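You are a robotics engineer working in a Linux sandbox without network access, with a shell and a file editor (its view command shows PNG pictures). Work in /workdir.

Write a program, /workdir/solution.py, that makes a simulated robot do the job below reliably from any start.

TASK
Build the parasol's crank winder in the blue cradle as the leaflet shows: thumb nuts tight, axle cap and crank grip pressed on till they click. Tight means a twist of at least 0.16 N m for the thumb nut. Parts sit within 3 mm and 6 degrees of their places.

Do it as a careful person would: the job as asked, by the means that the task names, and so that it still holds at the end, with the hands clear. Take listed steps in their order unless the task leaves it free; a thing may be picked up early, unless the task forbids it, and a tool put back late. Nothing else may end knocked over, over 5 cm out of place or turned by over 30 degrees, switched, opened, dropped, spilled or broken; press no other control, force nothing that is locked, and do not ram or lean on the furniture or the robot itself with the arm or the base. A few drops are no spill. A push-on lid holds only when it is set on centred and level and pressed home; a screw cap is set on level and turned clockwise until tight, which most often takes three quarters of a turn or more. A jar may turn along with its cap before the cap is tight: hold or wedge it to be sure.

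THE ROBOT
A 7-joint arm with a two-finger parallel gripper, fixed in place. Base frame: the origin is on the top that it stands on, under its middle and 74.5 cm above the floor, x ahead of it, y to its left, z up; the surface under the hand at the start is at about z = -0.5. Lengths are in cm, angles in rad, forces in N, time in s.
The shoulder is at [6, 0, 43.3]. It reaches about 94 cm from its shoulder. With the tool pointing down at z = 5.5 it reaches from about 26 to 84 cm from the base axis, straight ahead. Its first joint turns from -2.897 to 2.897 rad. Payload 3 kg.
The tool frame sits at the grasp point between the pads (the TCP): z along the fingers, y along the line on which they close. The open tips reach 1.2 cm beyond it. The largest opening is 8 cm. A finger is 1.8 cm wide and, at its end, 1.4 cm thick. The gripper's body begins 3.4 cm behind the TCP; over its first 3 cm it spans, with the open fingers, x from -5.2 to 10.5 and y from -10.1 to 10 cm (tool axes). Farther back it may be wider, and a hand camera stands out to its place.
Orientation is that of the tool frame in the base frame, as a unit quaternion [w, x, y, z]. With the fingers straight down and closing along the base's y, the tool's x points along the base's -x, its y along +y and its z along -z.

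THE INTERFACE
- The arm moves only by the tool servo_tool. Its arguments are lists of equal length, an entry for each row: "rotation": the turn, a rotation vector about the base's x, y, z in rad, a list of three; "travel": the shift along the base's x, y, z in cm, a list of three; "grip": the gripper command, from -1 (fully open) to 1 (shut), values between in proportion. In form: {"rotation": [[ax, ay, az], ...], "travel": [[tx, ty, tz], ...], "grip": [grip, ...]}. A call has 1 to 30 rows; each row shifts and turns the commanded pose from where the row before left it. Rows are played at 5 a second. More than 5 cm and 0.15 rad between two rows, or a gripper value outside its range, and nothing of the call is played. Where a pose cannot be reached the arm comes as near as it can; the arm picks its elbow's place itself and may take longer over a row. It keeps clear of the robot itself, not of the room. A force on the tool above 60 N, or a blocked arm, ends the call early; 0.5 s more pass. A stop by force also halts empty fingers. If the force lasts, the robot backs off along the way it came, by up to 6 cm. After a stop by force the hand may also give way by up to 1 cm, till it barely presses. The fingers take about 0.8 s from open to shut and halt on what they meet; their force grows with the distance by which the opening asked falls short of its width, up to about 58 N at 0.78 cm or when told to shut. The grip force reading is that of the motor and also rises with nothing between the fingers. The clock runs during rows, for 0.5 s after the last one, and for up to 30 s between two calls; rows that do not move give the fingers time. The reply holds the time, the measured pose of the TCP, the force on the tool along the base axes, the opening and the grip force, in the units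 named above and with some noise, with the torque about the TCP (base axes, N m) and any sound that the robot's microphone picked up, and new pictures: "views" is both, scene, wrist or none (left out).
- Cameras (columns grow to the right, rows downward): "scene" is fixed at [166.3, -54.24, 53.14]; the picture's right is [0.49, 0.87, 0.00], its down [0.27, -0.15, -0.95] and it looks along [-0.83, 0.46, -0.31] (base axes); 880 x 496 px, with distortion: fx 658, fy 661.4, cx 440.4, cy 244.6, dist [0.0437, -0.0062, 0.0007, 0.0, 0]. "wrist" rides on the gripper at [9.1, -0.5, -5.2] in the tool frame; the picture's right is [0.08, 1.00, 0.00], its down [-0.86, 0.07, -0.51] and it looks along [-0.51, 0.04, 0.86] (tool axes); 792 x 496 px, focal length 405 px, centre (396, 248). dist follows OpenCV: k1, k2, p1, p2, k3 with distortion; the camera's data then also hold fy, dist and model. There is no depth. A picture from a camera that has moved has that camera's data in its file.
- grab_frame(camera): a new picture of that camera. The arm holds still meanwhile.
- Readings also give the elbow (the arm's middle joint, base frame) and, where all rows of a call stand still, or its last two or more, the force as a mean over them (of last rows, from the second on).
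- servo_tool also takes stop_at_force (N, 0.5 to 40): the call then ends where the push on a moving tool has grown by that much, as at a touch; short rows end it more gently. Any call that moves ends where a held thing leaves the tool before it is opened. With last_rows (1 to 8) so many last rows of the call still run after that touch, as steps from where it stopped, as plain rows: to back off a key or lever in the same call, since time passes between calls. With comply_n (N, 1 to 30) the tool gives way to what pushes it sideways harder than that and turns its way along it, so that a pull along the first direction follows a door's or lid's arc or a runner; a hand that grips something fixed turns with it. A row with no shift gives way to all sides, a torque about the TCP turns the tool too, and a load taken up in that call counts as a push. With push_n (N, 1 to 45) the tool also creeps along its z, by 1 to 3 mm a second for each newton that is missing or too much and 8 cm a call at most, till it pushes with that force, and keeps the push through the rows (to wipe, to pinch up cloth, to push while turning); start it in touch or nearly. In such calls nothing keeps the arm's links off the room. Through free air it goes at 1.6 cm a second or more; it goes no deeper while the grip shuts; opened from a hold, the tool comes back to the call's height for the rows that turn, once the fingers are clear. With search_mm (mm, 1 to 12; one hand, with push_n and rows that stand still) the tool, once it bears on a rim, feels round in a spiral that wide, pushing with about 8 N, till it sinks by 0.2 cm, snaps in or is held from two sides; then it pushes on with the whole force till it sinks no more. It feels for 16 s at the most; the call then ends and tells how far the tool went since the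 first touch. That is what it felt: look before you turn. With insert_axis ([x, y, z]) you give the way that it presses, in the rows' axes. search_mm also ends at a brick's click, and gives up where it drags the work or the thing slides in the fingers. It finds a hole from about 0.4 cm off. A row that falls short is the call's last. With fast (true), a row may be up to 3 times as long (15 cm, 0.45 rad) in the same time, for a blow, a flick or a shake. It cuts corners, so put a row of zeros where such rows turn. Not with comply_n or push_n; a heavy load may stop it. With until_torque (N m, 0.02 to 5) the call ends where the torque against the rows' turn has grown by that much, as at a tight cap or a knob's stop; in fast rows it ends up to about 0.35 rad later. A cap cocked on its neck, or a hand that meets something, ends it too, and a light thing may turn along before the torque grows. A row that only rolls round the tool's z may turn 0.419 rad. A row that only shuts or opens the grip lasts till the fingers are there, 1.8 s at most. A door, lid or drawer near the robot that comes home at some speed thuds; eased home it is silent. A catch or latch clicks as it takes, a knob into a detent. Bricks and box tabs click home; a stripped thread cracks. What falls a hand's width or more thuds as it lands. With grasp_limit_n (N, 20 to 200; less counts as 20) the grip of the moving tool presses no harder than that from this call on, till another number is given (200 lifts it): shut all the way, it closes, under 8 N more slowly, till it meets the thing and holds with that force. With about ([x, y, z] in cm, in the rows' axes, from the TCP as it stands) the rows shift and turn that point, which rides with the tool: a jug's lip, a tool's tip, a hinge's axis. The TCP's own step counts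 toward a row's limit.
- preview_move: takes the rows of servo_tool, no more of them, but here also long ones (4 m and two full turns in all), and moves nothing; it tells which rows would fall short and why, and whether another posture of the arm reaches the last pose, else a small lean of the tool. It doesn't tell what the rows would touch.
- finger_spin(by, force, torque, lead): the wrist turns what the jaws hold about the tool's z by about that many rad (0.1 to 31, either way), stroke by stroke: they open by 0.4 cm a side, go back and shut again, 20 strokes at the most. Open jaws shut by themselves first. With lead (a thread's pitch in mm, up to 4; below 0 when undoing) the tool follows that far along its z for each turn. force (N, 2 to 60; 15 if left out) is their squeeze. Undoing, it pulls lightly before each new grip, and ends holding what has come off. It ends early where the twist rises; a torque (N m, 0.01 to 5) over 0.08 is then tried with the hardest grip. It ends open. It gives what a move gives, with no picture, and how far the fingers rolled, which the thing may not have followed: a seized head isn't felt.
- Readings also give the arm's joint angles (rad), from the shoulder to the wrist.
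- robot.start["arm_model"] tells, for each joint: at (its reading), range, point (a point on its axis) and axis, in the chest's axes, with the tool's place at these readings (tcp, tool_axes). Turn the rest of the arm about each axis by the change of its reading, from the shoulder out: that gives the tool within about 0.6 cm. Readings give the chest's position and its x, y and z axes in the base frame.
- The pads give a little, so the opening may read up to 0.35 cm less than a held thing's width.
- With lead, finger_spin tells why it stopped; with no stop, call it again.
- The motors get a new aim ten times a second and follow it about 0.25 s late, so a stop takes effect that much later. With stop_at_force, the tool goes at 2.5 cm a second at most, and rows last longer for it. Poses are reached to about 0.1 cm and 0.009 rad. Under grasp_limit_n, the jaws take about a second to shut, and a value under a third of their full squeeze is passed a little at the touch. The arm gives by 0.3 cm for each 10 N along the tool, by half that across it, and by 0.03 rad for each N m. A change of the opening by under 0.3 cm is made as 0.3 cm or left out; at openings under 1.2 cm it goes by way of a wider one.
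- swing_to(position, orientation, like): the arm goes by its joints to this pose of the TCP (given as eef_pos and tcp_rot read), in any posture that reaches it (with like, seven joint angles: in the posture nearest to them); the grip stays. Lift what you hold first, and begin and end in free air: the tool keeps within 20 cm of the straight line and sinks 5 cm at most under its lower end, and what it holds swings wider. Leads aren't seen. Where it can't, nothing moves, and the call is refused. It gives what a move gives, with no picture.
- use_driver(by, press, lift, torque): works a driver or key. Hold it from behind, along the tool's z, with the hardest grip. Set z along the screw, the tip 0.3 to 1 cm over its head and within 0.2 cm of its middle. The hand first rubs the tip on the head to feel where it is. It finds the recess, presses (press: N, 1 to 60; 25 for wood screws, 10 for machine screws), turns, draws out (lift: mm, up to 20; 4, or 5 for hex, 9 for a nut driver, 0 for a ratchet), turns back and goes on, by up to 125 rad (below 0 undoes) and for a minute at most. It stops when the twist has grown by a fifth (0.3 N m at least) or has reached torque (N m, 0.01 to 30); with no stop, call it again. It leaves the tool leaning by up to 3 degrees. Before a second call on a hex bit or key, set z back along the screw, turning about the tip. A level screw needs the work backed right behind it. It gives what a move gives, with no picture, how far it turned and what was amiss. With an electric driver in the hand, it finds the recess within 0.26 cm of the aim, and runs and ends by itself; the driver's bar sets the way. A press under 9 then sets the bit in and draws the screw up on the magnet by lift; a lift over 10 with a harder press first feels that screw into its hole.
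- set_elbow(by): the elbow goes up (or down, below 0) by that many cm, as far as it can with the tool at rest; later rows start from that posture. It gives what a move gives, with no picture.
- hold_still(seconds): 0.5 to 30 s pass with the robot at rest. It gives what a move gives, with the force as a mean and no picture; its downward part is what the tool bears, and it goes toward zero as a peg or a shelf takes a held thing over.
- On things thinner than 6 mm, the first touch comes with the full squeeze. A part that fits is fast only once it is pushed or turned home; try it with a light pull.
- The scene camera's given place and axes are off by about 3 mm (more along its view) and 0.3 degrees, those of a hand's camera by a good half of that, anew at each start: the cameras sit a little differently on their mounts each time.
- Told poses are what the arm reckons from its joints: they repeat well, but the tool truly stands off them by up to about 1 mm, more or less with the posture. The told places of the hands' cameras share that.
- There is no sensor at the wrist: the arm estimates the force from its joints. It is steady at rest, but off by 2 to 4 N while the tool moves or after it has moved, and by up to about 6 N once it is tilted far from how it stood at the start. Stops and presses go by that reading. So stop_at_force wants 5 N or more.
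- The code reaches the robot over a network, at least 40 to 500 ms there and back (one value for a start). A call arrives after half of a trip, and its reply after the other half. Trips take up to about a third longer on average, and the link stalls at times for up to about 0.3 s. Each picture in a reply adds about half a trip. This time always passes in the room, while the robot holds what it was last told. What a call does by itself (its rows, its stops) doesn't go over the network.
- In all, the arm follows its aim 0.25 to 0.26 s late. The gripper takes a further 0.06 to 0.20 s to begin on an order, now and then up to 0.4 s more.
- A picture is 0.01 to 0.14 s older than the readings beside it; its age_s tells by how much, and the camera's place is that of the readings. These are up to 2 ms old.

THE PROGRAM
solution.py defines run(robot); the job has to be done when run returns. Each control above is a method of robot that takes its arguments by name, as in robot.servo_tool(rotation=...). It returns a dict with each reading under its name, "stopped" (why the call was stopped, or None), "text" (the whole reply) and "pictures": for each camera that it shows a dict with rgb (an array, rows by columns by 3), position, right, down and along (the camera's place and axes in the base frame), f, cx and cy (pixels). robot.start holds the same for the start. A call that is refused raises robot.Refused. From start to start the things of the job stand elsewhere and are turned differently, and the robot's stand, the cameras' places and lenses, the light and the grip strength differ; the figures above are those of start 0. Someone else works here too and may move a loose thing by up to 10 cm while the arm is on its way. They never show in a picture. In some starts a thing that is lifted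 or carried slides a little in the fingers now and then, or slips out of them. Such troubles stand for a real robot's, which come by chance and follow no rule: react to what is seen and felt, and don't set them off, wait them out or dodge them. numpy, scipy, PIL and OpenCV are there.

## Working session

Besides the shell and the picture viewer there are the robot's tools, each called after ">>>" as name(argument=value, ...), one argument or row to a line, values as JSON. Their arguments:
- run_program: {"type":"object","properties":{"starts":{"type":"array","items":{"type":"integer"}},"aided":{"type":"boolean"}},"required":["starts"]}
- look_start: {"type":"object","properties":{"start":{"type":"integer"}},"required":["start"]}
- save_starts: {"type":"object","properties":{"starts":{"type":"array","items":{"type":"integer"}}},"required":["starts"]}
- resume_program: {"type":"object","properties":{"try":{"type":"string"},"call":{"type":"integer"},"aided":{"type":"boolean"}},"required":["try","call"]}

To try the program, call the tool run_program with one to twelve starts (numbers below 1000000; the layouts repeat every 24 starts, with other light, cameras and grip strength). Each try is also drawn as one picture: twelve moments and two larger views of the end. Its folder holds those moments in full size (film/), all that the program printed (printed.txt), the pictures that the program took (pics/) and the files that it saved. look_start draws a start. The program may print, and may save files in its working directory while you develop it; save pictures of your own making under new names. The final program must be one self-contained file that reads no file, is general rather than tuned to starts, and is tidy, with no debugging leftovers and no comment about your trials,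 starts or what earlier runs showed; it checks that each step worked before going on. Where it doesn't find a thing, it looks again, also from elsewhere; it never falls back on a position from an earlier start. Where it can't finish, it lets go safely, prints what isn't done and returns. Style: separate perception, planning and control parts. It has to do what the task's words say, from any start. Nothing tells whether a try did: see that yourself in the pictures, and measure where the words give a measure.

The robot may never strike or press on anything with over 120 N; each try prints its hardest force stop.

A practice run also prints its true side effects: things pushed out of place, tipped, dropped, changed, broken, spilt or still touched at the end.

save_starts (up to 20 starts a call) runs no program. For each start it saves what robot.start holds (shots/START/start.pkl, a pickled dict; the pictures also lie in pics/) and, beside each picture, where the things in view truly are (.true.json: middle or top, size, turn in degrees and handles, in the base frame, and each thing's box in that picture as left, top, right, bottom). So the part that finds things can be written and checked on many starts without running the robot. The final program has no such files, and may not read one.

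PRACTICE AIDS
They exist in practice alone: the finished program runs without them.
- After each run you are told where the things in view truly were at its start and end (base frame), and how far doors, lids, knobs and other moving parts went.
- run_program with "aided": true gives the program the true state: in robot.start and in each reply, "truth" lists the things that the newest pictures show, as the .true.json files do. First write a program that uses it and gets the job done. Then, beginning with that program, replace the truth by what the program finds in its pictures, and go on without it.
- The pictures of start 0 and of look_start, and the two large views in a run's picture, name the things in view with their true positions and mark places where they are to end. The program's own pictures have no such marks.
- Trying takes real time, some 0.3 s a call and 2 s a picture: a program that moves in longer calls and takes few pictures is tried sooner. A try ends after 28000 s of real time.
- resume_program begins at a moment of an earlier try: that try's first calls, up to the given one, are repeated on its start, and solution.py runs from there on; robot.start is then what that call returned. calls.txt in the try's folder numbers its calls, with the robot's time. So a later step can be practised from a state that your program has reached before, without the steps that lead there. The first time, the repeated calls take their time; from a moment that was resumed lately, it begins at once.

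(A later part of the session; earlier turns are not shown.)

```bash
cd /workdir && ls && ls runs 2>/dev/null | tail -8; cat dev/brief; wc -l src/*.py
```

```text
dev
pics
runs
shots
solution.py
src
start0
view
046_start249
046_start250
047_start267
047_start270
047_start272
047_start277
047_start279
047_start281
#!/usr/bin/env python3
# condensed log: only unusual lines
import sys,re,glob,os
def num(s): return [float(x) for x in re.findall(r'-?\d+\.?\d*',s)]
for a in sys.argv[1:]:
  for d in sorted(glob.glob('/workdir/runs/%03d*'%int(a))):
    if not os.path.exists(d+'/log.txt'): continue
    print('##',os.path.basename(d)); step=''; shown=True; prev=''; asides={}
    for l in open(d+'/log.txt'):
        l=l.rstrip(); m=re.match(r'\[\d+ p\d+\] +(\S+) (.*)',l); show=True
        if m:
            k,r=m.groups(); v=num(r)
            if k=='=====':
                name=r.split(' STATE')[0]; step='' if 'survey' in l else l; shown=not step; prev=name; continue
            if k=="search": show=bool(step) or "None" in r or v[0]<0.44
            elif k=='cradle': show=v[0]<0.6
            elif k=='measure': show=v[1]<0.45 or max(map(abs,v[2:5]))>0.25
            elif k=='direct': show=False
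            elif k=='aside': l=l[:l.index('aside')+5]+' tilt %.0f'%v[6]; asides[prev]=asides.get(prev,0)+1; show=asides[prev]>1
            elif k=='closed': show=not -0.36<v[0]-v[1]<0.1 or max(map(abs,v[2:5]))>0.15
            elif k=='down': show=abs(v[2])>0.2
            elif k=='held': show=v[0]<0.42 or max(map(abs,v[2:5]))>0.2 or max(map(abs,v[5:7]))>2
            elif k=='host': show=v[0]<0.36 or max(map(abs,v[2:5]))>0.16 or max(map(abs,v[5:8]))>2
            elif k=='lowered': show=False; low=l
            elif k=='searched': l=low+' | '+l
            elif k=='twirled': show=v[1]<12 or abs(v[0]-0.6)>0.15
            elif k=='check': show=v[1]<0.42 or max(map(abs,v[9:12]))>0.16
            elif k=='press': show='False' in r
            elif k=='push': show=False
            elif k=='tighten': show=0.12<v[1]<0.22 or v[1]>0.5
            elif k=='swing': show=abs(v[0])>2
        if l.startswith('real'): show=False
        if show:
            if not shown: l=step.split('=====')[1].replace('STATE','S')+': '+l; shown=True
            print(re.sub(r'(?<![0-9])0\.','.',re.sub(r' +',' ',l).replace('[ ','[').replace(' ]',']'))[:190])
    for l in open(d+'/calls_log.txt'):
        m=re.search(r'heard: (\w+)|leant.*|passed its limit',l)
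        if m: print('  call',l.split()[0],m.group(0),end=';')
    print()
   285 src/a_geometry.py
   107 src/b_parts.py
   297 src/c_fit.py
   253 src/d_find.py
   278 src/e_plan.py
   219 src/f_grasp.py
   179 src/g_control.py
   238 src/h_job.py
   317 src/i_build.py
  2173 total
```

```bash
cd /workdir && cat src/i_build.py
```

```text
# ======================================================================================
# The job: building
# ======================================================================================

NUT_PITCH = 0.1
NUT_TORQUE_WANTED, NUT_TORQUE_LEAST = 0.22, 0.18
SWING_ALLOWED = 2.5 * DEG
TRIES = 14


class Builder(Scout):
    """Fits the parts one by one, checks each, and tries again where something went wrong."""

    def __init__(self, robot):
        super().__init__(robot)
        self.bad_grasps = []  # tool poses at which taking a part has failed

    def seat(self, step):
        """Where the step's part is to stand: straight below the top of its guide."""
        host = self.scene.fixed(step.host)
        return Pose.at(*host(step.seat + step.entry * UP), host.pose.yaw).shifted(-step.entry * host.scale * UP)

    def sits(self, step, body, short=0.0):
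        """Whether a part is on its guide, and no more than `short` above its seat."""
        off, folds = self.seat(step).inv @ body.pose, body.shape.folds
        turn = wrap(off.yaw, 2 * np.pi / folds) if folds else 0
        play = 3 * DEG if body.shape in (SPOOL, RATCHET) else 0
        threaded = off.t[2] < step.entry - 0.45  # so low that it can only be round its guide
        return (np.hypot(*off.t[:2]) < (0.45 if threaded else 0.25) and -0.4 < off.t[2] < short * body.scale + 0.27
                and body.tilt < (5.5 + 8 * short) * DEG and abs(turn) < 4 * DEG + play)

    def choose(self, body, options):
        """The first grasp and goal that the robot's own check finds in reach, or None."""
        kinematics = self.planner.kinematics

        def in_reach(tool):
            return self.arm.reaches(kinematics.blend([kinematics.unroll(self.arm.aim), kinematics.unroll(tool)]))

        def untried(tool):
            return all(np.linalg.norm(tool.step_to(bad)) > 0.4 for bad in self.bad_grasps)

        options = ((grasp, goal) for grasp, goal in options if untried(body.pose @ grasp.hold))
        for grasp, goal in itertools.islice(options, 20):
            if not in_reach(body.pose @ grasp.hold):
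                self.bad_grasps.append(body.pose @ grasp.hold)
            elif in_reach(goal @ grasp.hold):
                return grasp, goal
        return None

    def take(self, body, grasp, views):
        """Looks once more from right above the part, then shuts the fingers on it."""
        arm, scene = self.arm, self.scene
        arm.width = grasp.opening
        self.bad_grasps.append(body.pose @ grasp.hold)
        self.travel(hover_over(body.pose @ grasp.hold, body))
        view = arm.look()
        self.notice_moves(view)
        if self.last_seen is not None:
            self.bad_grasps.pop()
            raise Trouble("something has moved")
        body = scene.replace(body, Fit(body, [view, view, *views], LYING, scene.around(body)).body)
        tool = body.pose @ grasp.hold
        arm.move([tool @ Pose.at(z=-0.4)], gently=True)
        arm.settle(tool @ Pose.at(z=-0.4), within=0.07, tries=2)
        arm.feel(tool, 7)
        opening = arm.set_width(0)
        note("closed", opening, "want", grasp.width, pp(tool.inv @ arm.pose))
        if not grasp.width - 0.5 < opening < grasp.width + 0.25:
            arm.set_width(grasp.opening)
            arm.move([hover_over(tool, body)], gently=True)
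            raise Trouble("the fingers did not get a proper hold")
        self.bad_grasps.pop()
        scene.loose.remove(body)
        scene.mirages = [body] if body.shape is AXLE else []
        arm.clicked = False
        arm.held = body.moved_to(grasp.hold.inv.shifted(arm.pose.inv(tool.t) * (1, 0, 1)))
        if body.shape is AXLE and 2 * DEG < body.tilt < UPRIGHT:  # it would bind in its block
            arm.move([tool.turned(turn_between(body.pose.axis, UP), about=body(AXLE_PIVOT))], gently=True)

    def release(self):
        """Opens the fingers and draws them back; gives the part."""
        arm, body = self.arm, self.arm.load[0]
        self.scene.loose.append(body)
        arm.held = None
        arm.set_width(arm.opening + 0.9)
        arm.follow([hover_over(arm.aim, body)], stride=1.0)
        return body

    def ways_aside(self, step, body, grasps):
        """Grasps, each with a free place on the table for the part, best first."""
        ground, relief = np.array(self.places), self.relief([body])
        return self.planner.settings_down(step, body, self.seat(step), grasps, ground, relief)

    def put_down(self, tool):
        self.travel(tool.shifted(1.3 * UP))
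        self.arm.feel(tool.shifted(-0.3 * UP), 8)
        note("down", (self.arm.pose.t - tool.t).round(2))
        self.release()

    def empty_hand(self, step):
        """After a mishap: sets down what is still held, or remembers where it was lost."""
        arm = self.arm
        if arm.held and arm.set_width(0) < arm.EMPTY:
            self.last_seen, arm.held = arm.pose.t, None
        if arm.held:
            grasp = Grasp(arm.held.pose.inv, arm.opening, 0, 0)
            _, goal = next(self.ways_aside(step, arm.load[0], [grasp]), (None, None))
            if not goal:
                raise Trouble("there is no place to set it down")
            self.put_down(goal @ grasp.hold)

    def line_up(self, step, turn):
        """Brings the held part just over its guide, by a picture of both; gives the tool's pose at the seat."""
        arm, entry = self.arm, step.entry * self.scene.scale

        def seated():
            return self.seat(step) @ Pose.at(yaw=turn) @ arm.held.pose.inv

        for _ in range(3):
            self.travel(seated().shifted(UP * (entry + SLIDE + 0.8)))
            view, expected = arm.look(), seated()
            fit = measure_held(arm.load[0], view, self.scene.built)
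            note("held", fit.support, fit.count, pp(arm.pose.inv @ fit.body.pose @ arm.held.pose.inv))
            if fit.support < 0.2:
                break
            arm.held, view.blockers[1] = fit.body.moved_to(arm.pose.inv @ fit.body.pose), fit.body
            self.refresh(step.host, [view])
            if np.linalg.norm(expected.step_to(seated()), axis=1) @ (1, 3) < 0.5:
                arm.settle(seated().shifted(UP * (entry + 0.3)))
                return seated()
        raise Trouble("it keeps shifting in the fingers")

    def insert(self, step, goal):
        """Lowers the held part along its guide as far as it goes by a light push."""
        arm, scale = self.arm, self.scene.scale
        turn = goal.yaw - self.seat(step).yaw
        for twist in np.array([0, 0, 15, -15, 30] if step.shape in (SPOOL, RATCHET, CRANK) else [0, 0]) * DEG:
            tool = self.line_up(step, turn + twist)
            drop = self.planner.drop(step, tool, self.relief(), arm.opening)
            bottom, enough = tool.shifted(UP * (drop or -0.5)), tool.t[2] + drop + step.short * scale + 0.28
            arm.feel(bottom, 10)
            note("lowered", (arm.pose.t - tool.t).round(2), "drop", drop, arm.clicked)
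            if arm.pose.t[2] > enough:
                if step.host is not CRANK or arm.pose.t[2] > tool.t[2] + step.entry * scale - 0.4:
                    arm.feel_for_hole()
                note("searched", (arm.pose.t - tool.t).round(2))
                arm.feel(Pose(tool.R, [*arm.aim.t[:2], bottom.t[2]]), 25)
                note("pushed", (arm.pose.t - tool.t).round(2), arm.clicked)
            if arm.pose.t[2] <= enough:
                if twist:
                    axle = self.seat(step).t
                    arm.move([arm.aim.turned(-UP * angle, axle) for angle in (twist + np.sign(twist) * 5 * DEG, twist)])
                return
        raise Trouble("it does not go on")

    def screw(self, step, nut):
        """Runs a nut down its stud and tightens it."""
        arm, kinematics, seat = self.arm, self.planner.kinematics, self.seat(step)
        arm.width, pitch, gap = 2.2 * nut.scale + 0.75, NUT_PITCH * nut.scale, max(nut.pose.t[2] - seat.t[2], 0)
        poses = [kinematics.roll_up([*kinematics.polar(seat.t), seat.t[2] + 1.45, turn, 0, 0])
                 for turn in kinematics.mid_turn - np.arange(-5.5, 6) * arm.ROLL]
        clear = self.planner.assess(poses, self.relief([nut]), hand_points(arm.width))[1] > 0
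        stroke = max(np.split(np.flatnonzero(clear), np.flatnonzero(np.diff(np.flatnonzero(clear)) > 1) + 1), key=len)
        if len(stroke) < 8:
            raise Trouble("there is no room to turn it")
        start, advance = poses[stroke[0]].shifted(UP * gap), pitch * (len(stroke) - 1) * arm.ROLL / (2 * np.pi)
        self.travel(hover_over(start, nut))
        arm.move([start], gently=True)
        arm.settle(start, within=0.05, tries=2)
        twirls = int(min(gap, step.short * nut.scale) / advance) + 1
        for _ in range(twirls):
            arm.twirl(len(stroke) - 1, gap / twirls)
        note("twirled", gap, len(stroke))
        nut, borne = self.scene.replace(nut, nut.moved_to(seat)), [0.0]
        while len(borne) < 12 and max(borne) < NUT_TORQUE_WANTED:
            borne.append(arm.tighten(NUT_TORQUE_WANTED))
        arm.follow([hover_over(arm.aim, nut)], stride=1.0)
        if max(borne) < NUT_TORQUE_LEAST:
            raise Trouble("it has not come tight")
        return nut

    def press(self, step, body):
        """Presses a part home with the fingertips."""
        arm, top = self.arm, self.seat(step).t + UP * (body.shape.high[2] * body.scale + 1.2)
        tools = [Pose(pointing_down(yaw * DEG), top) for yaw in range(0, 360, 15)]
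        width = 2.05 * body.scale if body.shape is BUSH else 0  # on the rim of a bush, else on the middle
        tool = min(tools, key=lambda tool: self.planner.rate([tool], self.relief([body]), width)
                   + 0.05 * np.linalg.norm(arm.aim.step_to(tool)[1]))
        self.travel(tool.shifted(UP * (step.entry + 0.7)))
        arm.set_width(width)
        arm.move([tool.shifted(UP * max(step.short + 0.4, body.pose.t[2] - self.seat(step).t[2] + 0.3))], gently=True)
        arm.settle(arm.aim, within=0.05, tries=3)
        arm.feel(tool, 6)
        arm.push_down(tool.t[2] if body.shape is BUSH else -np.inf)
        note("press", (arm.pose.t - tool.t).round(2), arm.clicked or body.shape is BUSH)
        arm.follow([tool.shifted(UP * (step.entry + 0.5))], stride=1.0)

    def on_guide(self, step, body, views):
        """The best fit of a part at any height on its guide."""
        guesses = [body.moved_to(self.seat(step).shifted(UP * z)) for z in np.arange(0, step.entry + 0.2, 0.2)]
        return pin_down(guesses, views, 0.3, self.scene.around(body), leeway(height=0.3, tilt=0.03))

    def seek(self):
        """Looks for what is missing, and first whether the part whose turn it is has ended up on its guide."""
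        step = STEPS[len(self.scene.built)]
        body = Body(step.shape, self.seat(step), self.scene.scale)
        if step.shape in self.missing() and (self.last_seen is None or flat_distance(self.last_seen, body.middle) < 8):
            views = self.look_closely(body)
            fit = views and self.on_guide(step, body, views)
            note("guide", fit and (fit.score, fit.support, pp(body.pose.inv @ fit.body.pose)))
            if fit and fit.support > 0.45 and fit.score > 0.33:
                self.scene.loose.append(fit.body)
        super().seek()

    def check(self, step, body):
        """Looks at a fitted part from two sides, and counts it as built if it sits."""
        scene, views = self.scene, self.look_closely(body)
        if not views:
            raise Trouble("it can't be seen from close by")
        self.refresh(step.host, views)
        if step.shape is CAP:
            self.refresh(CRANK, views)
        seat, fit = self.seat(step), self.on_guide(step, body, views)
        home = Fit(body.moved_to(seat), views, leeway(shift=0.05, height=0.05, turn=0.02), scene.around(body))
        note("check", home.score, home.support, pp(seat.inv @ home.body.pose), "free", fit.score, pp(seat.inv @ fit.body.pose))
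        if fit.support < home.support + 0.05 or fit.score < 0.2:
            fit = home
        body = scene.replace(body, fit.body)
        if fit.score < 0.28 or not self.sits(step, body, step.short * (1 if self.arm.clicked else 0.15)):
            raise Trouble("it does not sit in its place")
        scene.loose.remove(body)
        scene.built.append(body if body.shape is CRANK else body.moved_to(Pose.at(*body.pose.t, body.pose.yaw)))

    def straighten_crank(self):
        """Gives whether the crank lies along the case; if not, turns it back by its grip."""
        arm, scene = self.arm, self.scene
        crank, grip = scene.fixed(CRANK), scene.fixed(GRIP)
        swing = wrap(crank.pose.yaw - scene.fixed(CASE).pose.yaw)
        note("swing", swing / DEG)
        grasps = self.planner.grasps(grip, self.relief([grip]), STEPS[-1].pinches[0].on(grip))
        if abs(swing) < SWING_ALLOWED or not grasps:
            return abs(swing) < SWING_ALLOWED
        tool, arm.width = grip.pose @ grasps[0].hold, grasps[0].opening
        self.travel(hover_over(tool, grip))
        arm.move([tool], gently=True)
        arm.set_width(0)
        arm.follow([tool.turned(-swing * UP, about=crank.pose.t)], stride=0.2)
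        arm.set_width(FULL_OPENING)
        arm.follow([hover_over(arm.aim, grip)], stride=1.0)
        scene.replace(grip, grip.moved_to(grip.pose.turned(-swing * UP, about=crank.pose.t)))
        self.refresh(CRANK, self.look_around(crank.middle, 16, 2))
        return False

    def attempt(self, step):
        """Fits a part if it can be taken straight to its seat, else makes it easier to take; gives whether it is on."""
        self.empty_hand(step)
        if self.arm.twisted:
            self.withdraw()
        body, views = self.locate(step.shape)
        if not self.sits(step, body, step.short):
            relief = self.relief([body])
            direct = self.choose(body, self.planner.fittings(step, body, self.seat(step), relief))
            plan = direct or self.choose(body, self.ways_aside(step, body, self.planner.grasps(body, relief)))
            if not plan:
                self.scene.loose.sort(key=lambda other: other is not body)  # so that its twin is tried next
                raise Trouble("the fingers can't get at it")
            grasp, goal = plan
            note("direct" if direct else "aside", pp(grasp.hold), "tilt", angle_between((body.pose @ grasp.hold).axis, -UP) / DEG, pp(goal))
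            self.take(body, grasp, views)
            if not direct:
                self.put_down(goal @ grasp.hold)
                return False
            self.insert(step, goal)
            if step.shape in (BUSH, CAP):
                self.arm.feel(self.arm.aim.shifted(-2 * UP), 16)
            body = self.release()
        if step.shape is NUT:
            body = self.screw(step, body)
        elif step.short and not self.arm.clicked:
            self.press(step, body)
        self.check(step, body)
        return True

    def persist(self, name, attempt, *arguments):
        """Repeats an attempt until it tells that it is done."""
        for _ in range(TRIES):
            note("=====", name, self.places and dump(self))
            try:
                if attempt(*arguments):
                    return
            except (Trouble, self.arm.robot.Refused) as trouble:
                print(f"{name}: {trouble}")
        raise Trouble(f"gave up on the {name}")

    def build(self):
        self.persist("survey", self.survey)
        for step in STEPS[len(self.scene.built):]:
            self.arm.clicked = False
            self.persist(step.name, self.attempt, step)
        self.persist("crank's turn", self.straighten_crank)

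    def leave(self):
        """Sets down whatever is still held, and draws the hand back."""
        if self.arm.held:
            self.empty_hand(STEPS[len(self.scene.built)])
        return self.withdraw()


def run(robot):
    builder = Builder(robot)
    try:
        builder.build()
        print("The winder is built.")
    except Exception as trouble:  # whatever went wrong, the hand is to end empty and clear
        print(f"Stopped: {trouble}. Not fitted:", [step.name for step in STEPS[len(builder.scene.built):]])
    with contextlib.suppress(Trouble):
        builder.persist("withdrawal", builder.leave)
```

```bash
cd /workdir && cat src/h_job.py
```

```text
# ======================================================================================
# The job: looking about
# ======================================================================================

SEARCH_ORDER = (HOOD, CASE, BLOCK, BUSH, CAP, PAWL, SPOOL, GRIP, NUT, RATCHET, CRANK, AXLE)


class Scout:
    """Moves the hand about the table without touching anything, and keeps the scene up to date."""

    def __init__(self, robot):
        self.arm, self.planner, self.scene = Arm(robot), GraspPlanner(robot.start), Scene()
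        self.places = []  # there is table between these points
        self.last_seen = None  # where a thing was that has since gone missing
        self._relief = None, None

    def relief(self, but=()):
        bodies = self.scene.bodies(but)
        if self._relief[0] != bodies:
            self._relief = bodies, Relief(self.scene.table, bodies)
        return self._relief[1]

    def go(self, goal):
        """Takes the tool to a pose by a clear route, slowly where that is tight; gives whether there was one."""
        arm, planner, relief, hull = self.arm, self.planner, self.relief(), self.arm.hull
        low = planner.low_routes(arm.aim, goal, relief, hull, arm.held(arm.held.shape.bulk)) if arm.held else ()
        high = planner.routes(arm.aim, goal, relief, hull)
        for route in itertools.chain(itertools.islice(low, 3), itertools.islice(high, 10)):
            if arm.reaches(route):
                tight = relief.clearance(np.array([pose(hull) for pose in [arm.aim, *route]])) < 1
                for gently, leg in itertools.groupby(zip(tight[:-1] | tight[1:], route), key=lambda pair: pair[0]):
                    arm.move([pose for _, pose in leg], gently)
                self.keep_posture()
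                return True
        return False

    def keep_posture(self):
        """Keeps the elbow up, as the routes are planned for, where there is room to do so."""
        arm, hand = self.arm, self.arm.pose(self.arm.hull)
        if arm.twisted and self.relief().clearance(hand - 3 * UP) > 0:
            arm.raise_elbow()
            if arm.twisted and self.relief().clearance(hand + 8 * cone(-UP, 50 * DEG)[:, None]).min() > 0:
                bearing, _, _, turn = self.planner.kinematics.unroll(arm.aim)[:4]
                arm.untwist(bearing, np.pi - turn)

    def travel(self, goal):
        if not (self.go(goal) or (self.withdraw() and self.go(goal))):
            raise Trouble("no clear route was found")

    def withdraw(self):
        """Lifts the hand well clear of everything; gives whether it got there."""
        kinematics = self.planner.kinematics
        bearing = kinematics.polar(self.arm.aim.t)[0]
        return any(self.go(kinematics.roll_up([bearing, radius, self.scene.table + height, np.pi, 0, 0]))
                   for height in (30, 18) for radius in (40, 32, 50))

    def look_at(self, point, distance, avoid=(), side=None, **wishes):
        """A wrist picture of a point, or None if there is no place to take it from."""
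        arm = self.arm
        side = np.arctan2(arm.aim.R[1, 0], arm.aim.R[0, 0]) if side is None else side
        poses = self.planner.viewpoints(point, distance, arm.camera, self.relief(), arm.hull, side, avoid, **wishes)
        return arm.look() if any(self.go(pose) for pose in itertools.islice(poses, 8)) else None

    def look_around(self, point, distance, count, views=(), **wishes):
        """Adds pictures of a point from other sides to those given, until there are `count`."""
        views = list(views)
        for _ in range(count - len(views)):
            view = self.look_at(point, distance, [view.pose.t for view in views], **wishes)
            views += [view] if view else []
        return views

    def look_closely(self, body):
        """Pictures of a thing from two sides, with the fingers wide open."""
        self.arm.width = FULL_OPENING
        return self.look_around(body.middle, 12 + 1.2 * body.radius, 2, lowest=6)

    def overview(self):
        """Finds the cradle and the leaflet from high above; gives the pictures taken."""
        arm, scene, kinematics = self.arm, self.scene, self.planner.kinematics
        afar = arm.look_from_afar()
        hints = [kinematics.polar(pose.t) for pose, _, _ in blue_patches(afar, scene.table + PLATE_TOP)]
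        for bearing in [b for b, radius in hints if 25 < radius < 80] + [0, 0.9, -0.9, 1.8, -1.8]:
            poses = [kinematics.roll_up([bearing + 0.3 * k, 36, 42, np.pi + 0.25 * k, 0, 0]) for k in (-1, 0, 1)]
            views = [arm.look() for pose in poses if self.go(pose)]
            if views:
                seat_camera(views, sideways=True)
                cradle = find_cradle(views, scene.table)
                leaflet = cradle and find_leaflet([*views, afar], cradle)
                if leaflet:
                    scene.cradle, scene.leaflet = cradle, leaflet
                    return views
        raise Trouble("the cradle and the leaflet were not found")

    def circle_cradle(self):
        """Looks at the cradle from close by and from all round; gives the pictures."""
        scene = self.scene
        bearing = self.planner.kinematics.polar(scene.cradle.middle)[0]
        stations = ((90, 22, 35), (135, 30, 15), (180, 22, 35), (270, 22, 35), (360, 22, 35))
        views = [self.look_at(scene.cradle.middle, distance, side=bearing + side * DEG, lowest=14, slant=slant * DEG)
                 for side, distance, slant in stations]
        views = [view for view in views if view]
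        scene.cradle = find_cradle(views, TABLE_GUESS) or scene.cradle
        scene.leaflet = refine_leaflet(scene.leaflet, views)
        return views

    def measure_cradle(self, views):
        """Fixes the cradle's exact place, with its y axis toward the leaflet, and the camera's seat."""
        scene = self.scene
        cradle = calibrate(scene.cradle, views)
        note("cradle", 1.0, cradle.pose.t, cradle.scale, pp(self.arm.mount.error))
        flipped = cradle.pose.R[:, 0] @ scene.leaflet.pose.R[:, 0] < 0
        scene.cradle = cradle.moved_to(cradle.pose @ Pose.at(yaw=np.pi * flipped))
        scene.leaflet = refine_leaflet(scene.leaflet, views)

    def possible(self, points):
        """Which points a part could lie at: on the table, at whose back the leaflet stands, and in reach."""
        leaflet = self.scene.leaflet
        radius = np.linalg.norm((points - self.planner.kinematics.shoulder)[..., :2], axis=-1)
        across, depth, _ = np.moveaxis(leaflet.pose.inv(points), -1, 0)
        on_table = (depth < 15) & (depth > -58) & (np.abs(across) < 60)
        off_leaflet = (depth < -1) | (np.abs(across) > LEAFLET.high[0] * leaflet.scale + 1)
        off_platform = ((points < Relief.PLATFORM.low) | (points > Relief.PLATFORM.high))[..., :2].any(-1)
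        return (radius < 92) & on_table & off_leaflet & off_platform

    def scan(self, centre, reach, sample):
        """Pictures that between them show the table round a point; `sample` is any wrist picture."""
        marks = np.arange(-reach, reach + 1, 3.0)
        points = np.array([(centre[0] + x, centre[1] + y, self.scene.table) for x in marks for y in marks
                           if np.hypot(x, y) <= reach])
        points = points[self.possible(points) & (self.relief().clearance(points[:, None] + 2.5 * UP) > 0)]
        poses = self.planner.tour(points, sample, self.relief(), self.arm.hull, self.arm.aim)
        return [self.arm.look() for pose in poses if self.go(pose)]

    def missing(self):
        """The shapes of which fewer are known than the job has."""
        wanted = [BLOCK] + [step.shape for step in STEPS]
        known = [body.shape for body in self.scene.bodies() + self.arm.load]
        return [shape for shape in SEARCH_ORDER for _ in range(wanted.count(shape) - known.count(shape))]

    def search(self, views, centre, reach, kind=Search):
        """Adds the missing things that these views show; gives whether all are known now."""
        scene = self.scene
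        search = kind(views, scene, centre, reach, self.possible)
        for shape in self.missing():
            stands = [Body(AXLE, block.pose.shifted(BLOCK_FLOOR * block.scale), block.scale)
                      for block in scene.loose if block.shape is BLOCK and shape is AXLE]
            fit = None if any(map(scene.admits, stands)) else search.find(shape)
            note("search", kind.__name__, nm(shape), fit and (fit.score, pp(fit.body.pose)) or len(stands) or None)
            scene.loose += [fit.body] if fit else filter(scene.admits, stands)
        return not self.missing()

    def survey(self):
        """Finds the cradle and all the parts round it."""
        views = self.overview()
        views += self.circle_cradle()
        centre = self.scene.cradle.middle
        views += self.scan(centre, 50, views[0])
        self.measure_cradle(views)
        if not self.search(views, centre, 60):
            self.search(views + self.scan(centre, 70, views[0]), centre, 80)
        self.places = self.scene.table_outline()
        return True

    def seek(self):
        """Looks for what is missing: round the place where it was last seen, then farther and farther off."""
        centre = self.scene.cradle.middle
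        near, self.last_seen = centre if self.last_seen is None else np.r_[self.last_seen[:2], centre[2]], None
        if not self.missing():
            return
        self.arm.width = FULL_OPENING
        views = self.look_around(near, 27, 3, lowest=14)
        if views and (self.search(views, near, 25) or self.search(views, near, 14, FallenSearch)):
            return
        views += [self.arm.look()]
        views += self.scan(near, 30, views[-1])
        if self.search(views, near, 40):
            return
        if self.search(self.look_around(centre, 22, 4, lowest=12) or views, centre, 14, FallenSearch):
            return
        if not self.search(views + self.scan(centre, 70, views[-1]), centre, 80):
            self.scene.mirages = []

    def forget(self, *bodies):
        for body in bodies:
            note("forget", nm(body.shape))
            self.scene.loose.remove(body)
            self.last_seen = body.middle

    def notice_moves(self, view):
        """Forgets the loose things that a picture should show but doesn't."""
        for body in list(self.scene.loose):
            others = self.scene.around(body)
            shown = view.shows(body(body.shape.bulk), [*others, *view.blockers]).mean()
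            if (shown > 0.8 and view.pixel_size(body.middle) < 0.09 and paint_share(body, [view], others) < 0.1
                    and Fit(body, [view], LYING, others).support < 0.35):
                self.forget(body)

    def locate(self, shape):
        """A loose part, measured from close by, and the pictures that show it."""
        scene = self.scene
        if self.last_seen is not None or all(body.shape is not shape for body in scene.loose):
            self.seek()
        body = next((body for body in reversed(scene.loose) if body.shape is shape), None)
        if not body:
            raise Trouble("it was not found")
        views = self.look_closely(body)
        block = next((b for b in scene.loose if b.shape is BLOCK and flat_distance(b.middle, body.middle) < 1), None)
        if views and block and shape is AXLE:
            block = scene.replace(block, measure(block, views, scene.around(block)).body)
            fit, least, doubted = measure_axle(block, views, scene.around(body)), 0.22, [block, body]
        else:
            fit, doubted = views and measure(body, views, scene.around(body)), [body]
            least = 0.27 if shape.paint == "pale" else 0.33
        note("measure", *(fit and (fit.score, fit.support, "moved", (fit.body.middle - body.middle).round(2), "tilt", fit.body.tilt / DEG, "low", fit.body.lowest - scene.table)))
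        if not fit or fit.score < least:
            self.forget(*doubted)
            scene.mirages.append(body)
            raise Trouble("it is not where it was seen")
        body = scene.replace(body, fit.body)
        for view in views:
            self.notice_moves(view)
        if self.last_seen is not None:
            raise Trouble("something near it has moved")
        return body, views

    def refresh(self, shape, views):
        """Measures a part of the winder, or the cradle, anew."""
        body = self.scene.fixed(shape)
        play = dict(turn=0.02 * len(views), tilt=0.02) if shape is CRANK else dict(turn=0.005)
        freedom = leeway(shift=0.04 * len(views), height=0.02 * len(views), **play)
        options = dict(others=self.scene.around(body), tolerances=(4, 3, 2, 1.2, 0.8, 0.6))
        fit = Fit(body, views, freedom, **options)
        if shape is CRANK and (len(views) > 1 or fit.support < 0.35):
            swung = [body.moved_to(body.pose.turned(UP * turn * DEG)) for turn in range(-15, 16, 3)]
            fit = best_fit(swung, views, freedom, **options)
        note("  host", nm(shape), fit.support, fit.count, pp(body.pose.inv @ fit.body.pose))
        if fit.support > 0.35:
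            self.scene.replace(body, fit.body)
```

```bash
cd /workdir && cat src/e_plan.py
```

```text
# ======================================================================================
# Planning: reach, clearance and routes
# ======================================================================================

SLIDE = 1.0  # extra room under a carried part, which may slide down in the fingers


class Trouble(Exception):
    """A step did not work out."""


def pointing_down(yaw):
    """The tool's axes with the fingers down and the camera on the side given by `yaw`."""
    return np.c_[heading(yaw), np.cross(-UP, heading(yaw)), -UP]


class Kinematics:
    """The arm's reach, with its elbow up."""

    KEEP_OFF_BODY = 16.0  # from the middle of the forearm to the axis of the robot's trunk

    def __init__(self, start):
        model = start["arm_model"]
        points = np.array(model["point"])
        self.shoulder = points[0] + start["chest position"]
        self.upper, self.fore = np.linalg.norm(points[3] - points[1]), np.linalg.norm(points[4] - points[3])
        self.hand = abs((model["tcp"] - points[5]) @ model["axis"][6])
        self.offset = np.linalg.norm(np.cross(model["tcp"] - points[5], model["axis"][6]))
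        self.crook = angle_between(points[4] - points[3], model["axis"][4])
        self.range = np.array(model["range"])
        self.mid_turn = np.pi - self.range[6].mean()

    def polar(self, point):
        x, y = np.asarray(point)[:2] - self.shoulder[:2]
        return np.arctan2(y, x), np.hypot(x, y)

    def solve(self, poses):
        """For each tool pose: its slack to the nearest limit (1 is ample, below 0 out of reach), and the
        middles of balls that cover the wrist and forearm, wherever they may swing as the arm picks its posture."""
        axes, tcp = np.array([p.R for p in poses]), np.array([p.t for p in poses])
        along = axes[:, :, 2]
        flange = tcp - self.hand * along - self.shoulder
        hinge = unit(np.cross(UP, flange))
        for _ in range(4):
            out = unit(np.cross(along, hinge))
            wrist = flange - self.offset * out
            radial, span = unit(wrist * (1, 1, 0)), np.linalg.norm(wrist, axis=1)
            lateral = np.cross(UP, radial)
            opening = (self.upper ** 2 + span ** 2 - self.fore ** 2) / (2 * self.upper * span)
            pitch = np.arccos(wrist[:, 2] / span) - np.arccos(np.clip(opening, -1, 1))
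            elbow = self.upper * (radial * np.sin(pitch)[:, None] + UP * np.cos(pitch)[:, None])
            dip = np.arctan2(((wrist - elbow) * radial).sum(1), (wrist - elbow)[:, 2]) + self.crook
            forearm = radial * np.sin(dip)[:, None] + UP * np.cos(dip)[:, None]
            hinge = np.cross(forearm, along)
            hinge = unit(hinge * np.sign((hinge * lateral).sum(1))[:, None] + 0.02 * lateral)
        twist = np.arccos(np.clip((hinge * lateral).sum(1), -1, 1))
        bend = np.arctan2((np.cross(forearm, along) * hinge).sum(1), (forearm * along).sum(1))
        roll = np.arctan2((axes[:, :, 1] * out).sum(1), -(axes[:, :, 0] * out).sum(1))
        swing = np.interp(bend, (-0.5, 0, 1), (2.0, 1.0, 0.25))[:, None, None] * np.linspace(-1, 1, 5)[:, None]
        outs = out[:, None] * np.cos(swing) + np.cross(along, out)[:, None] * np.sin(swing)
        wrists = flange[:, None] - self.offset * outs
        bulge = 6.5 * np.cross(outs, along[:, None])  # the forearm passes the wrist on its left
        balls = np.concatenate([wrists + share * (elbow[:, None] - wrists) + side * bulge
                                for share, side in ((0, 0), (0.25, 0), (0.02, 1), (0.2, 0.9))], axis=1)
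        slack = np.min([
            (self.upper + self.fore - 0.15 - span) / 3,
            (span - 23) / 3,
            (np.linalg.norm(balls[..., :2], axis=2).min(1) - self.KEEP_OFF_BODY) / 2,
            (bend - self.range[5, 0] - 0.05) / 0.3,
            np.maximum((1.35 - twist) / 0.3, 0.5 - np.abs(bend)),
            (np.ptp(self.range[6]) / 2 - 0.1 - np.abs(wrap(roll - self.range[6].mean()))) / 0.4,
            (self.range[0, 1] - 0.1 - np.abs(np.arctan2(wrist[:, 1], wrist[:, 0]))) / 0.3], axis=0)
        return np.minimum(slack, 1), balls + self.shoulder

    def unroll(self, pose):
        """A tool pose as bearing, radius, height, turn and two leans, which the joints can blend."""
        bearing, radius = self.polar(pose.t)
        lean = turn_between(-UP, pose.axis)
        side = rotation(-lean) @ pose.R[:, 0]
        turn = self.mid_turn + wrap(np.arctan2(side[1], side[0]) - bearing - self.mid_turn)
        return np.array([bearing, radius, pose.t[2], turn, *(rotation(-UP * bearing) @ lean)[:2]])

    def roll_up(self, values):
        bearing, radius, z, turn = values[:4]
        lean = rotation(UP * bearing) @ (*values[4:], 0)
        x, y, _ = self.shoulder + radius * heading(bearing)
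        return Pose(rotation(lean) @ pointing_down(bearing + turn), (x, y, z))

    def blend(self, stops, stride=3.0):
        """Closely spaced poses along the stops (as given by unroll)."""
        poses = []
        for a, b in zip(stops, stops[1:]):
            bearing, radius, z, turn = np.abs(b - a)[:4]
            travel = np.linalg.norm([bearing * max(a[1], b[1]), radius, z])
            count = int(max(travel / stride, (bearing + turn + np.linalg.norm((b - a)[4:])) / 0.13)) + 1
            if not poses or np.abs(b - a).max() > 1e-3:
                poses += [self.roll_up(a + (b - a) * k / count) for k in range(1, count + 1)]
        return poses


def skin(x0, x1, y0, y1, z0, z1, step):
    """Points all over a box's faces."""
    marks = [np.linspace(a, b, int(np.ceil((b - a) / step)) + 1) for a, b in ((x0, x1), (y0, y1), (z0, z1))]
    grid = np.stack(np.meshgrid(*marks, indexing="ij"), -1)
    outer = np.ones(grid.shape[:3], bool)
    outer[1:-1, 1:-1, :-1] = False
    return grid[outer]


HAND_POINTS = np.concatenate([
    skin(-2.1, 2.1, -10.1, 10.1, -4.0, -3.4, 0.6), skin(-2.8, 2.8, -10.2, 10.2, -10.5, -6.0, 1.5),
    skin(-5.2, -3.0, -1.9, 1.9, -8.0, -4.4, 0.7), skin(2.5, 7.5, -1.0, 1.0, -7.0, -6.5, 0.7),
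    skin(6.6, 11.4, -2.2, 2.2, -8.0, -4.4, 0.8), [(*xy, z) for xy in ring(5.0, 16) for z in (-12, -16, -21, -27)],
    [(*xy, -11.5) for xy in ring(8.5, 24)]])
FINGER_POINTS = np.concatenate([
    skin(-0.5, 0.5, 0, 1.4, 1.0, 1.17, 0.35), skin(-0.88, 0.88, 0, 1.45, -0.6, 0.85, 0.4),
    skin(-1.0, 1.0, 1.2, 2.1, -1.6, -1.5, 0.45), skin(-1.1, 1.1, 1.3, 2.7, -3.4, -2.5, 0.5)])


def hand_points(opening):
    finger = FINGER_POINTS + (0, opening / 2, 0)
    return np.concatenate([HAND_POINTS, finger, finger * (1, -1, 1)])


class Relief:
    """A height map of what stands on the table, to keep the hand clear of it."""

    CELL = 0.125
    CORNER = np.array([-70.0, -112.0])
    SIZE = (1440, 1792)
    MARGINS = (0.125, 0.25, 0.5, 1.0, 2.0)
    PLATFORM = Shape(prism(rectangle(-21, 15.6, -14, 21.5), 0, 10.5))
    WALL = Shape(prism(rectangle(-150, 150, 21, 150), 0, 200))

    def __init__(self, table, bodies):
        self.table = table
        heights = np.zeros(self.SIZE, np.int16)
        walls = [Body(self.WALL, b.pose, b.scale) for b in bodies if b.shape is LEAFLET]
        slabs = [body(solid.rings[k:k + 2]).reshape(-1, 3)
                 for body in [*bodies, *walls, Body(self.PLATFORM, Pose())]
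                 for solid in body.shape.solids if not solid.hole for k in range(len(solid.rings) - 1)]
        for slab in sorted(slabs, key=lambda s: s[:, 2].max()):
            corners = np.round(((slab[:, :2] - self.CORNER) / self.CELL - 0.5) * 8).astype(np.int32)
            cv2.fillConvexPoly(heights, cv2.convexHull(corners[:, ::-1].copy()),
                               int(100 * (slab[:, 2].max() - table)), shift=3)
        self.layers = [cv2.dilate(heights, disc(margin / self.CELL)) for margin in self.MARGINS]

    def _cells(self, points):
        cells = np.clip(((points[..., :2] - self.CORNER) / self.CELL).astype(int), 0, np.array(self.SIZE) - 1)
        return cells[..., 0] * self.SIZE[1] + cells[..., 1]

    def beneath(self, points):
        """How high the things near each point stand above the table."""
        return self.layers[-1].take(self._cells(points)) / 100

    def clearance(self, points):
        """The margin that each set of points keeps to the things (0 where it touches them or the table)."""
        cells, above = self._cells(points), 100 * (points[..., 2] - self.table)
        kept = np.zeros(points.shape[:-2])
        for margin, layer in zip(self.MARGINS, self.layers):
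            ground = layer.take(cells)
            kept[(above > np.where(ground > 0, ground + 100 * (margin - self.MARGINS[0]), 5)).all(-1)] = margin
        return kept


class Planner:
    """Chooses poses and routes that the arm reaches without touching anything."""

    def __init__(self, start):
        self.kinematics = Kinematics(start)

    def assess(self, poses, relief, points, least_slack=0.0):
        """For each tool pose, the arm's slack and the clearance of `points` (tool frame) and of the arm."""
        slack, balls = self.kinematics.solve(poses)
        clearance = np.zeros(len(poses))
        girth = np.r_[np.c_[ring(6.0, 8), np.zeros(8)], np.c_[ring(4.5, 8), np.full(8, -4.5)], [-6.0 * UP]]
        for k in np.flatnonzero(slack >= least_slack):
            forearm = (balls[k][:, None] + girth).reshape(-1, 3)
            if np.r_[poses[k](HAND_POINTS), forearm][:, 2].min() > relief.table + 0.4:
                clearance[k] = relief.clearance(np.r_[poses[k](points), forearm])
        return slack, clearance

    def routes(self, start, goal, relief, points):
        """Ways from one tool pose to another, up, across and down: lowest first, those that strain the joints last."""
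        kinematics, strained = self.kinematics, []
        a, b = kinematics.unroll(start), kinematics.unroll(goal)
        at_ends = [min(relief.clearance(pose(points)), 0.125) for pose in (start, goal)]
        if flat_distance(start.t, goal.t) < 15:
            direct = kinematics.blend([a, b])
            if self.assess(direct, relief, points)[1].min() >= 1 and relief.clearance(start(points)) >= 1:
                yield direct
        rises = (0, 3, 6, 10, 15, 21, 28, 36)
        for rise, tucked in [*itertools.product(rises, (None, 68)), *itertools.product(rises[3:], [42])]:
            climbs = []
            for end in (a, b):
                over = np.r_[end[:2], max(min(a[2], b[2]) + rise, end[2]), end[3:]]
                climbs.append([end, np.r_[end[:2], min(over[2], end[2] + 4), end[3:]], over])
                if tucked:
                    over[1], over[4:] = np.clip(over[1], 34, tucked), 0
                    over[3] = np.clip(over[3], kinematics.mid_turn - 2, kinematics.mid_turn + 2)
            legs = [kinematics.blend(stops) for stops in (climbs[0], [climbs[0][-1], climbs[1][-1]], climbs[1][::-1])]
            if all(self.assess(leg, relief, points, -np.inf)[1].min() >= need
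                   for leg, need in zip(legs, (at_ends[0], 2, at_ends[1]))):
                route = [pose for leg in legs for pose in leg]
                slack = kinematics.solve(route)[0].min()
                if slack > -0.05:
                    yield route
                else:
                    strained.append((rise / 20 - slack, route))
        yield from (route for _, route in sorted(strained, key=lambda pair: pair[0]))

    def low_routes(self, start, goal, relief, points, load):
        """Ways to carry a load (points in the tool frame), best first: low, and over bare table where that can be."""
        kinematics, found = self.kinematics, []
        a, b = kinematics.unroll(start), kinematics.unroll(goal)
        for via in [(start.t + goal.t) / 2, *ring(11, 12, goal.t[:2])]:
            c = np.r_[kinematics.polar(via), b[2:]]
            c[3:] -= (b - a)[3:] * np.clip(1 - flat_distance(start.t, via) / 10, 0, 0.5)
            poses = kinematics.blend([stop * (1, 1, 0, 1, 1, 1) for stop in (a, a, c, b)], stride=1.5)
            swept = np.array([pose(points) for pose in poses])
            carried = np.array([pose(load) for pose in poses])
            below = relief.beneath(carried).max(1)
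            heights = np.maximum((relief.beneath(swept) - swept[..., 2]).max(1),
                                 below + SLIDE * (below > 0) - carried[..., 2].min(1))
            heights = ndimage.maximum_filter(heights + 1.2, 3)
            poses = [pose.shifted(UP * (relief.table + height)) for pose, height in zip(poses, heights)]
            found.append((np.sum(heights + 2 * below + 4 * (below > 0)), [start, *poses, goal]))
        for _, poses in sorted(found, key=lambda pair: pair[0]):
            route = kinematics.blend([kinematics.unroll(pose) for pose in poses], stride=2.0)
            clearance = self.assess(route, relief, points, least_slack=-1)[1]
            if clearance[np.argmax(clearance > 0):].min() > 0:
                yield route

    def viewpoints(self, target, distance, camera, relief, points, side=None, avoid=(), lowest=0.0, slant=32 * DEG):
        """Tool poses, best first, that show a point from about a distance and from a side (a yaw)."""
        bearing = self.kinematics.polar(target)[0]
        poses, costs = [], []
        for turn, lean, off_axis, stretch in itertools.product(
                np.arange(70, 381, 15) * DEG, np.array([0, 15, 30, -15]) * DEG,
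                np.array([12, 22, 32, 42]) * DEG, (1, 1.2, 1.5, 1.9, 2.5)):
            axes = rotation(-heading(bearing + np.pi / 2) * lean) @ pointing_down(bearing + turn)
            sight = axes @ (-np.sin(off_axis), 0, np.cos(off_axis))
            pose = Pose(axes, target - sight * distance * stretch - axes @ camera.t)
            if pose.t[2] < relief.table + lowest:
                continue
            cost = 3 * abs(lean) + 2 * abs(angle_between(sight, -UP) - slant) + 3 * np.log(stretch)
            cost += 0 if side is None else 0.5 * abs(wrap(bearing + turn - side))
            cost += sum(4 * max(0, 40 * DEG - angle_between(sight, target - eye)) for eye in avoid)
            poses.append(pose)
            costs.append(cost)
        for k in np.argsort(costs):
            slack, clearance = self.assess([poses[k]], relief, points)
            if slack[0] > 0.25 and clearance[0] >= 2:
                yield poses[k]

    def tour(self, points, sample, relief, hull, start):
        """A few tool poses, in a short order, whose pictures between them show the points of the table."""
        kinematics = self.kinematics
        bearings = [kinematics.polar(point)[0] for point in points]
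        poses = [kinematics.roll_up([bearing, radius, relief.table + 22, turn * DEG, 0, 0])
                 for bearing in np.linspace(min(bearings, default=0), max(bearings, default=0), 14)
                 for radius in range(30, 75, 7) for turn in (90, 135, 180, 225, 270, 360)]
        slack, clearance = self.assess(poses, relief, hull)
        poses = list(itertools.compress(poses, (slack > 0.3) & (clearance >= 2)))
        as_seen = [(sample.tool @ pose.inv)(points) for pose in poses]
        covers = np.array([sample.shows(seen, sample.blockers) & sample.frames(sample.project(seen), 25)
                           & (np.linalg.norm(seen - sample.pose.t, axis=1) < 44) for seen in as_seen])
        need, chosen = np.ones(len(points)), []
        while poses and len(chosen) < 12 and (covers @ need).max() >= 5:
            best = np.argmax(covers @ need)
            chosen.append(poses[best])
            need[covers[best]] = np.where(need[covers[best]] == 1, 0.25, 0)
        ordered = [start]
        while chosen:
            here = kinematics.unroll(ordered[-1])
            chosen.sort(key=lambda pose: np.abs(kinematics.unroll(pose) - here)[:4] @ (40, 1, 1, 25))
            ordered.append(chosen.pop(0))
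        return ordered[1:]
```

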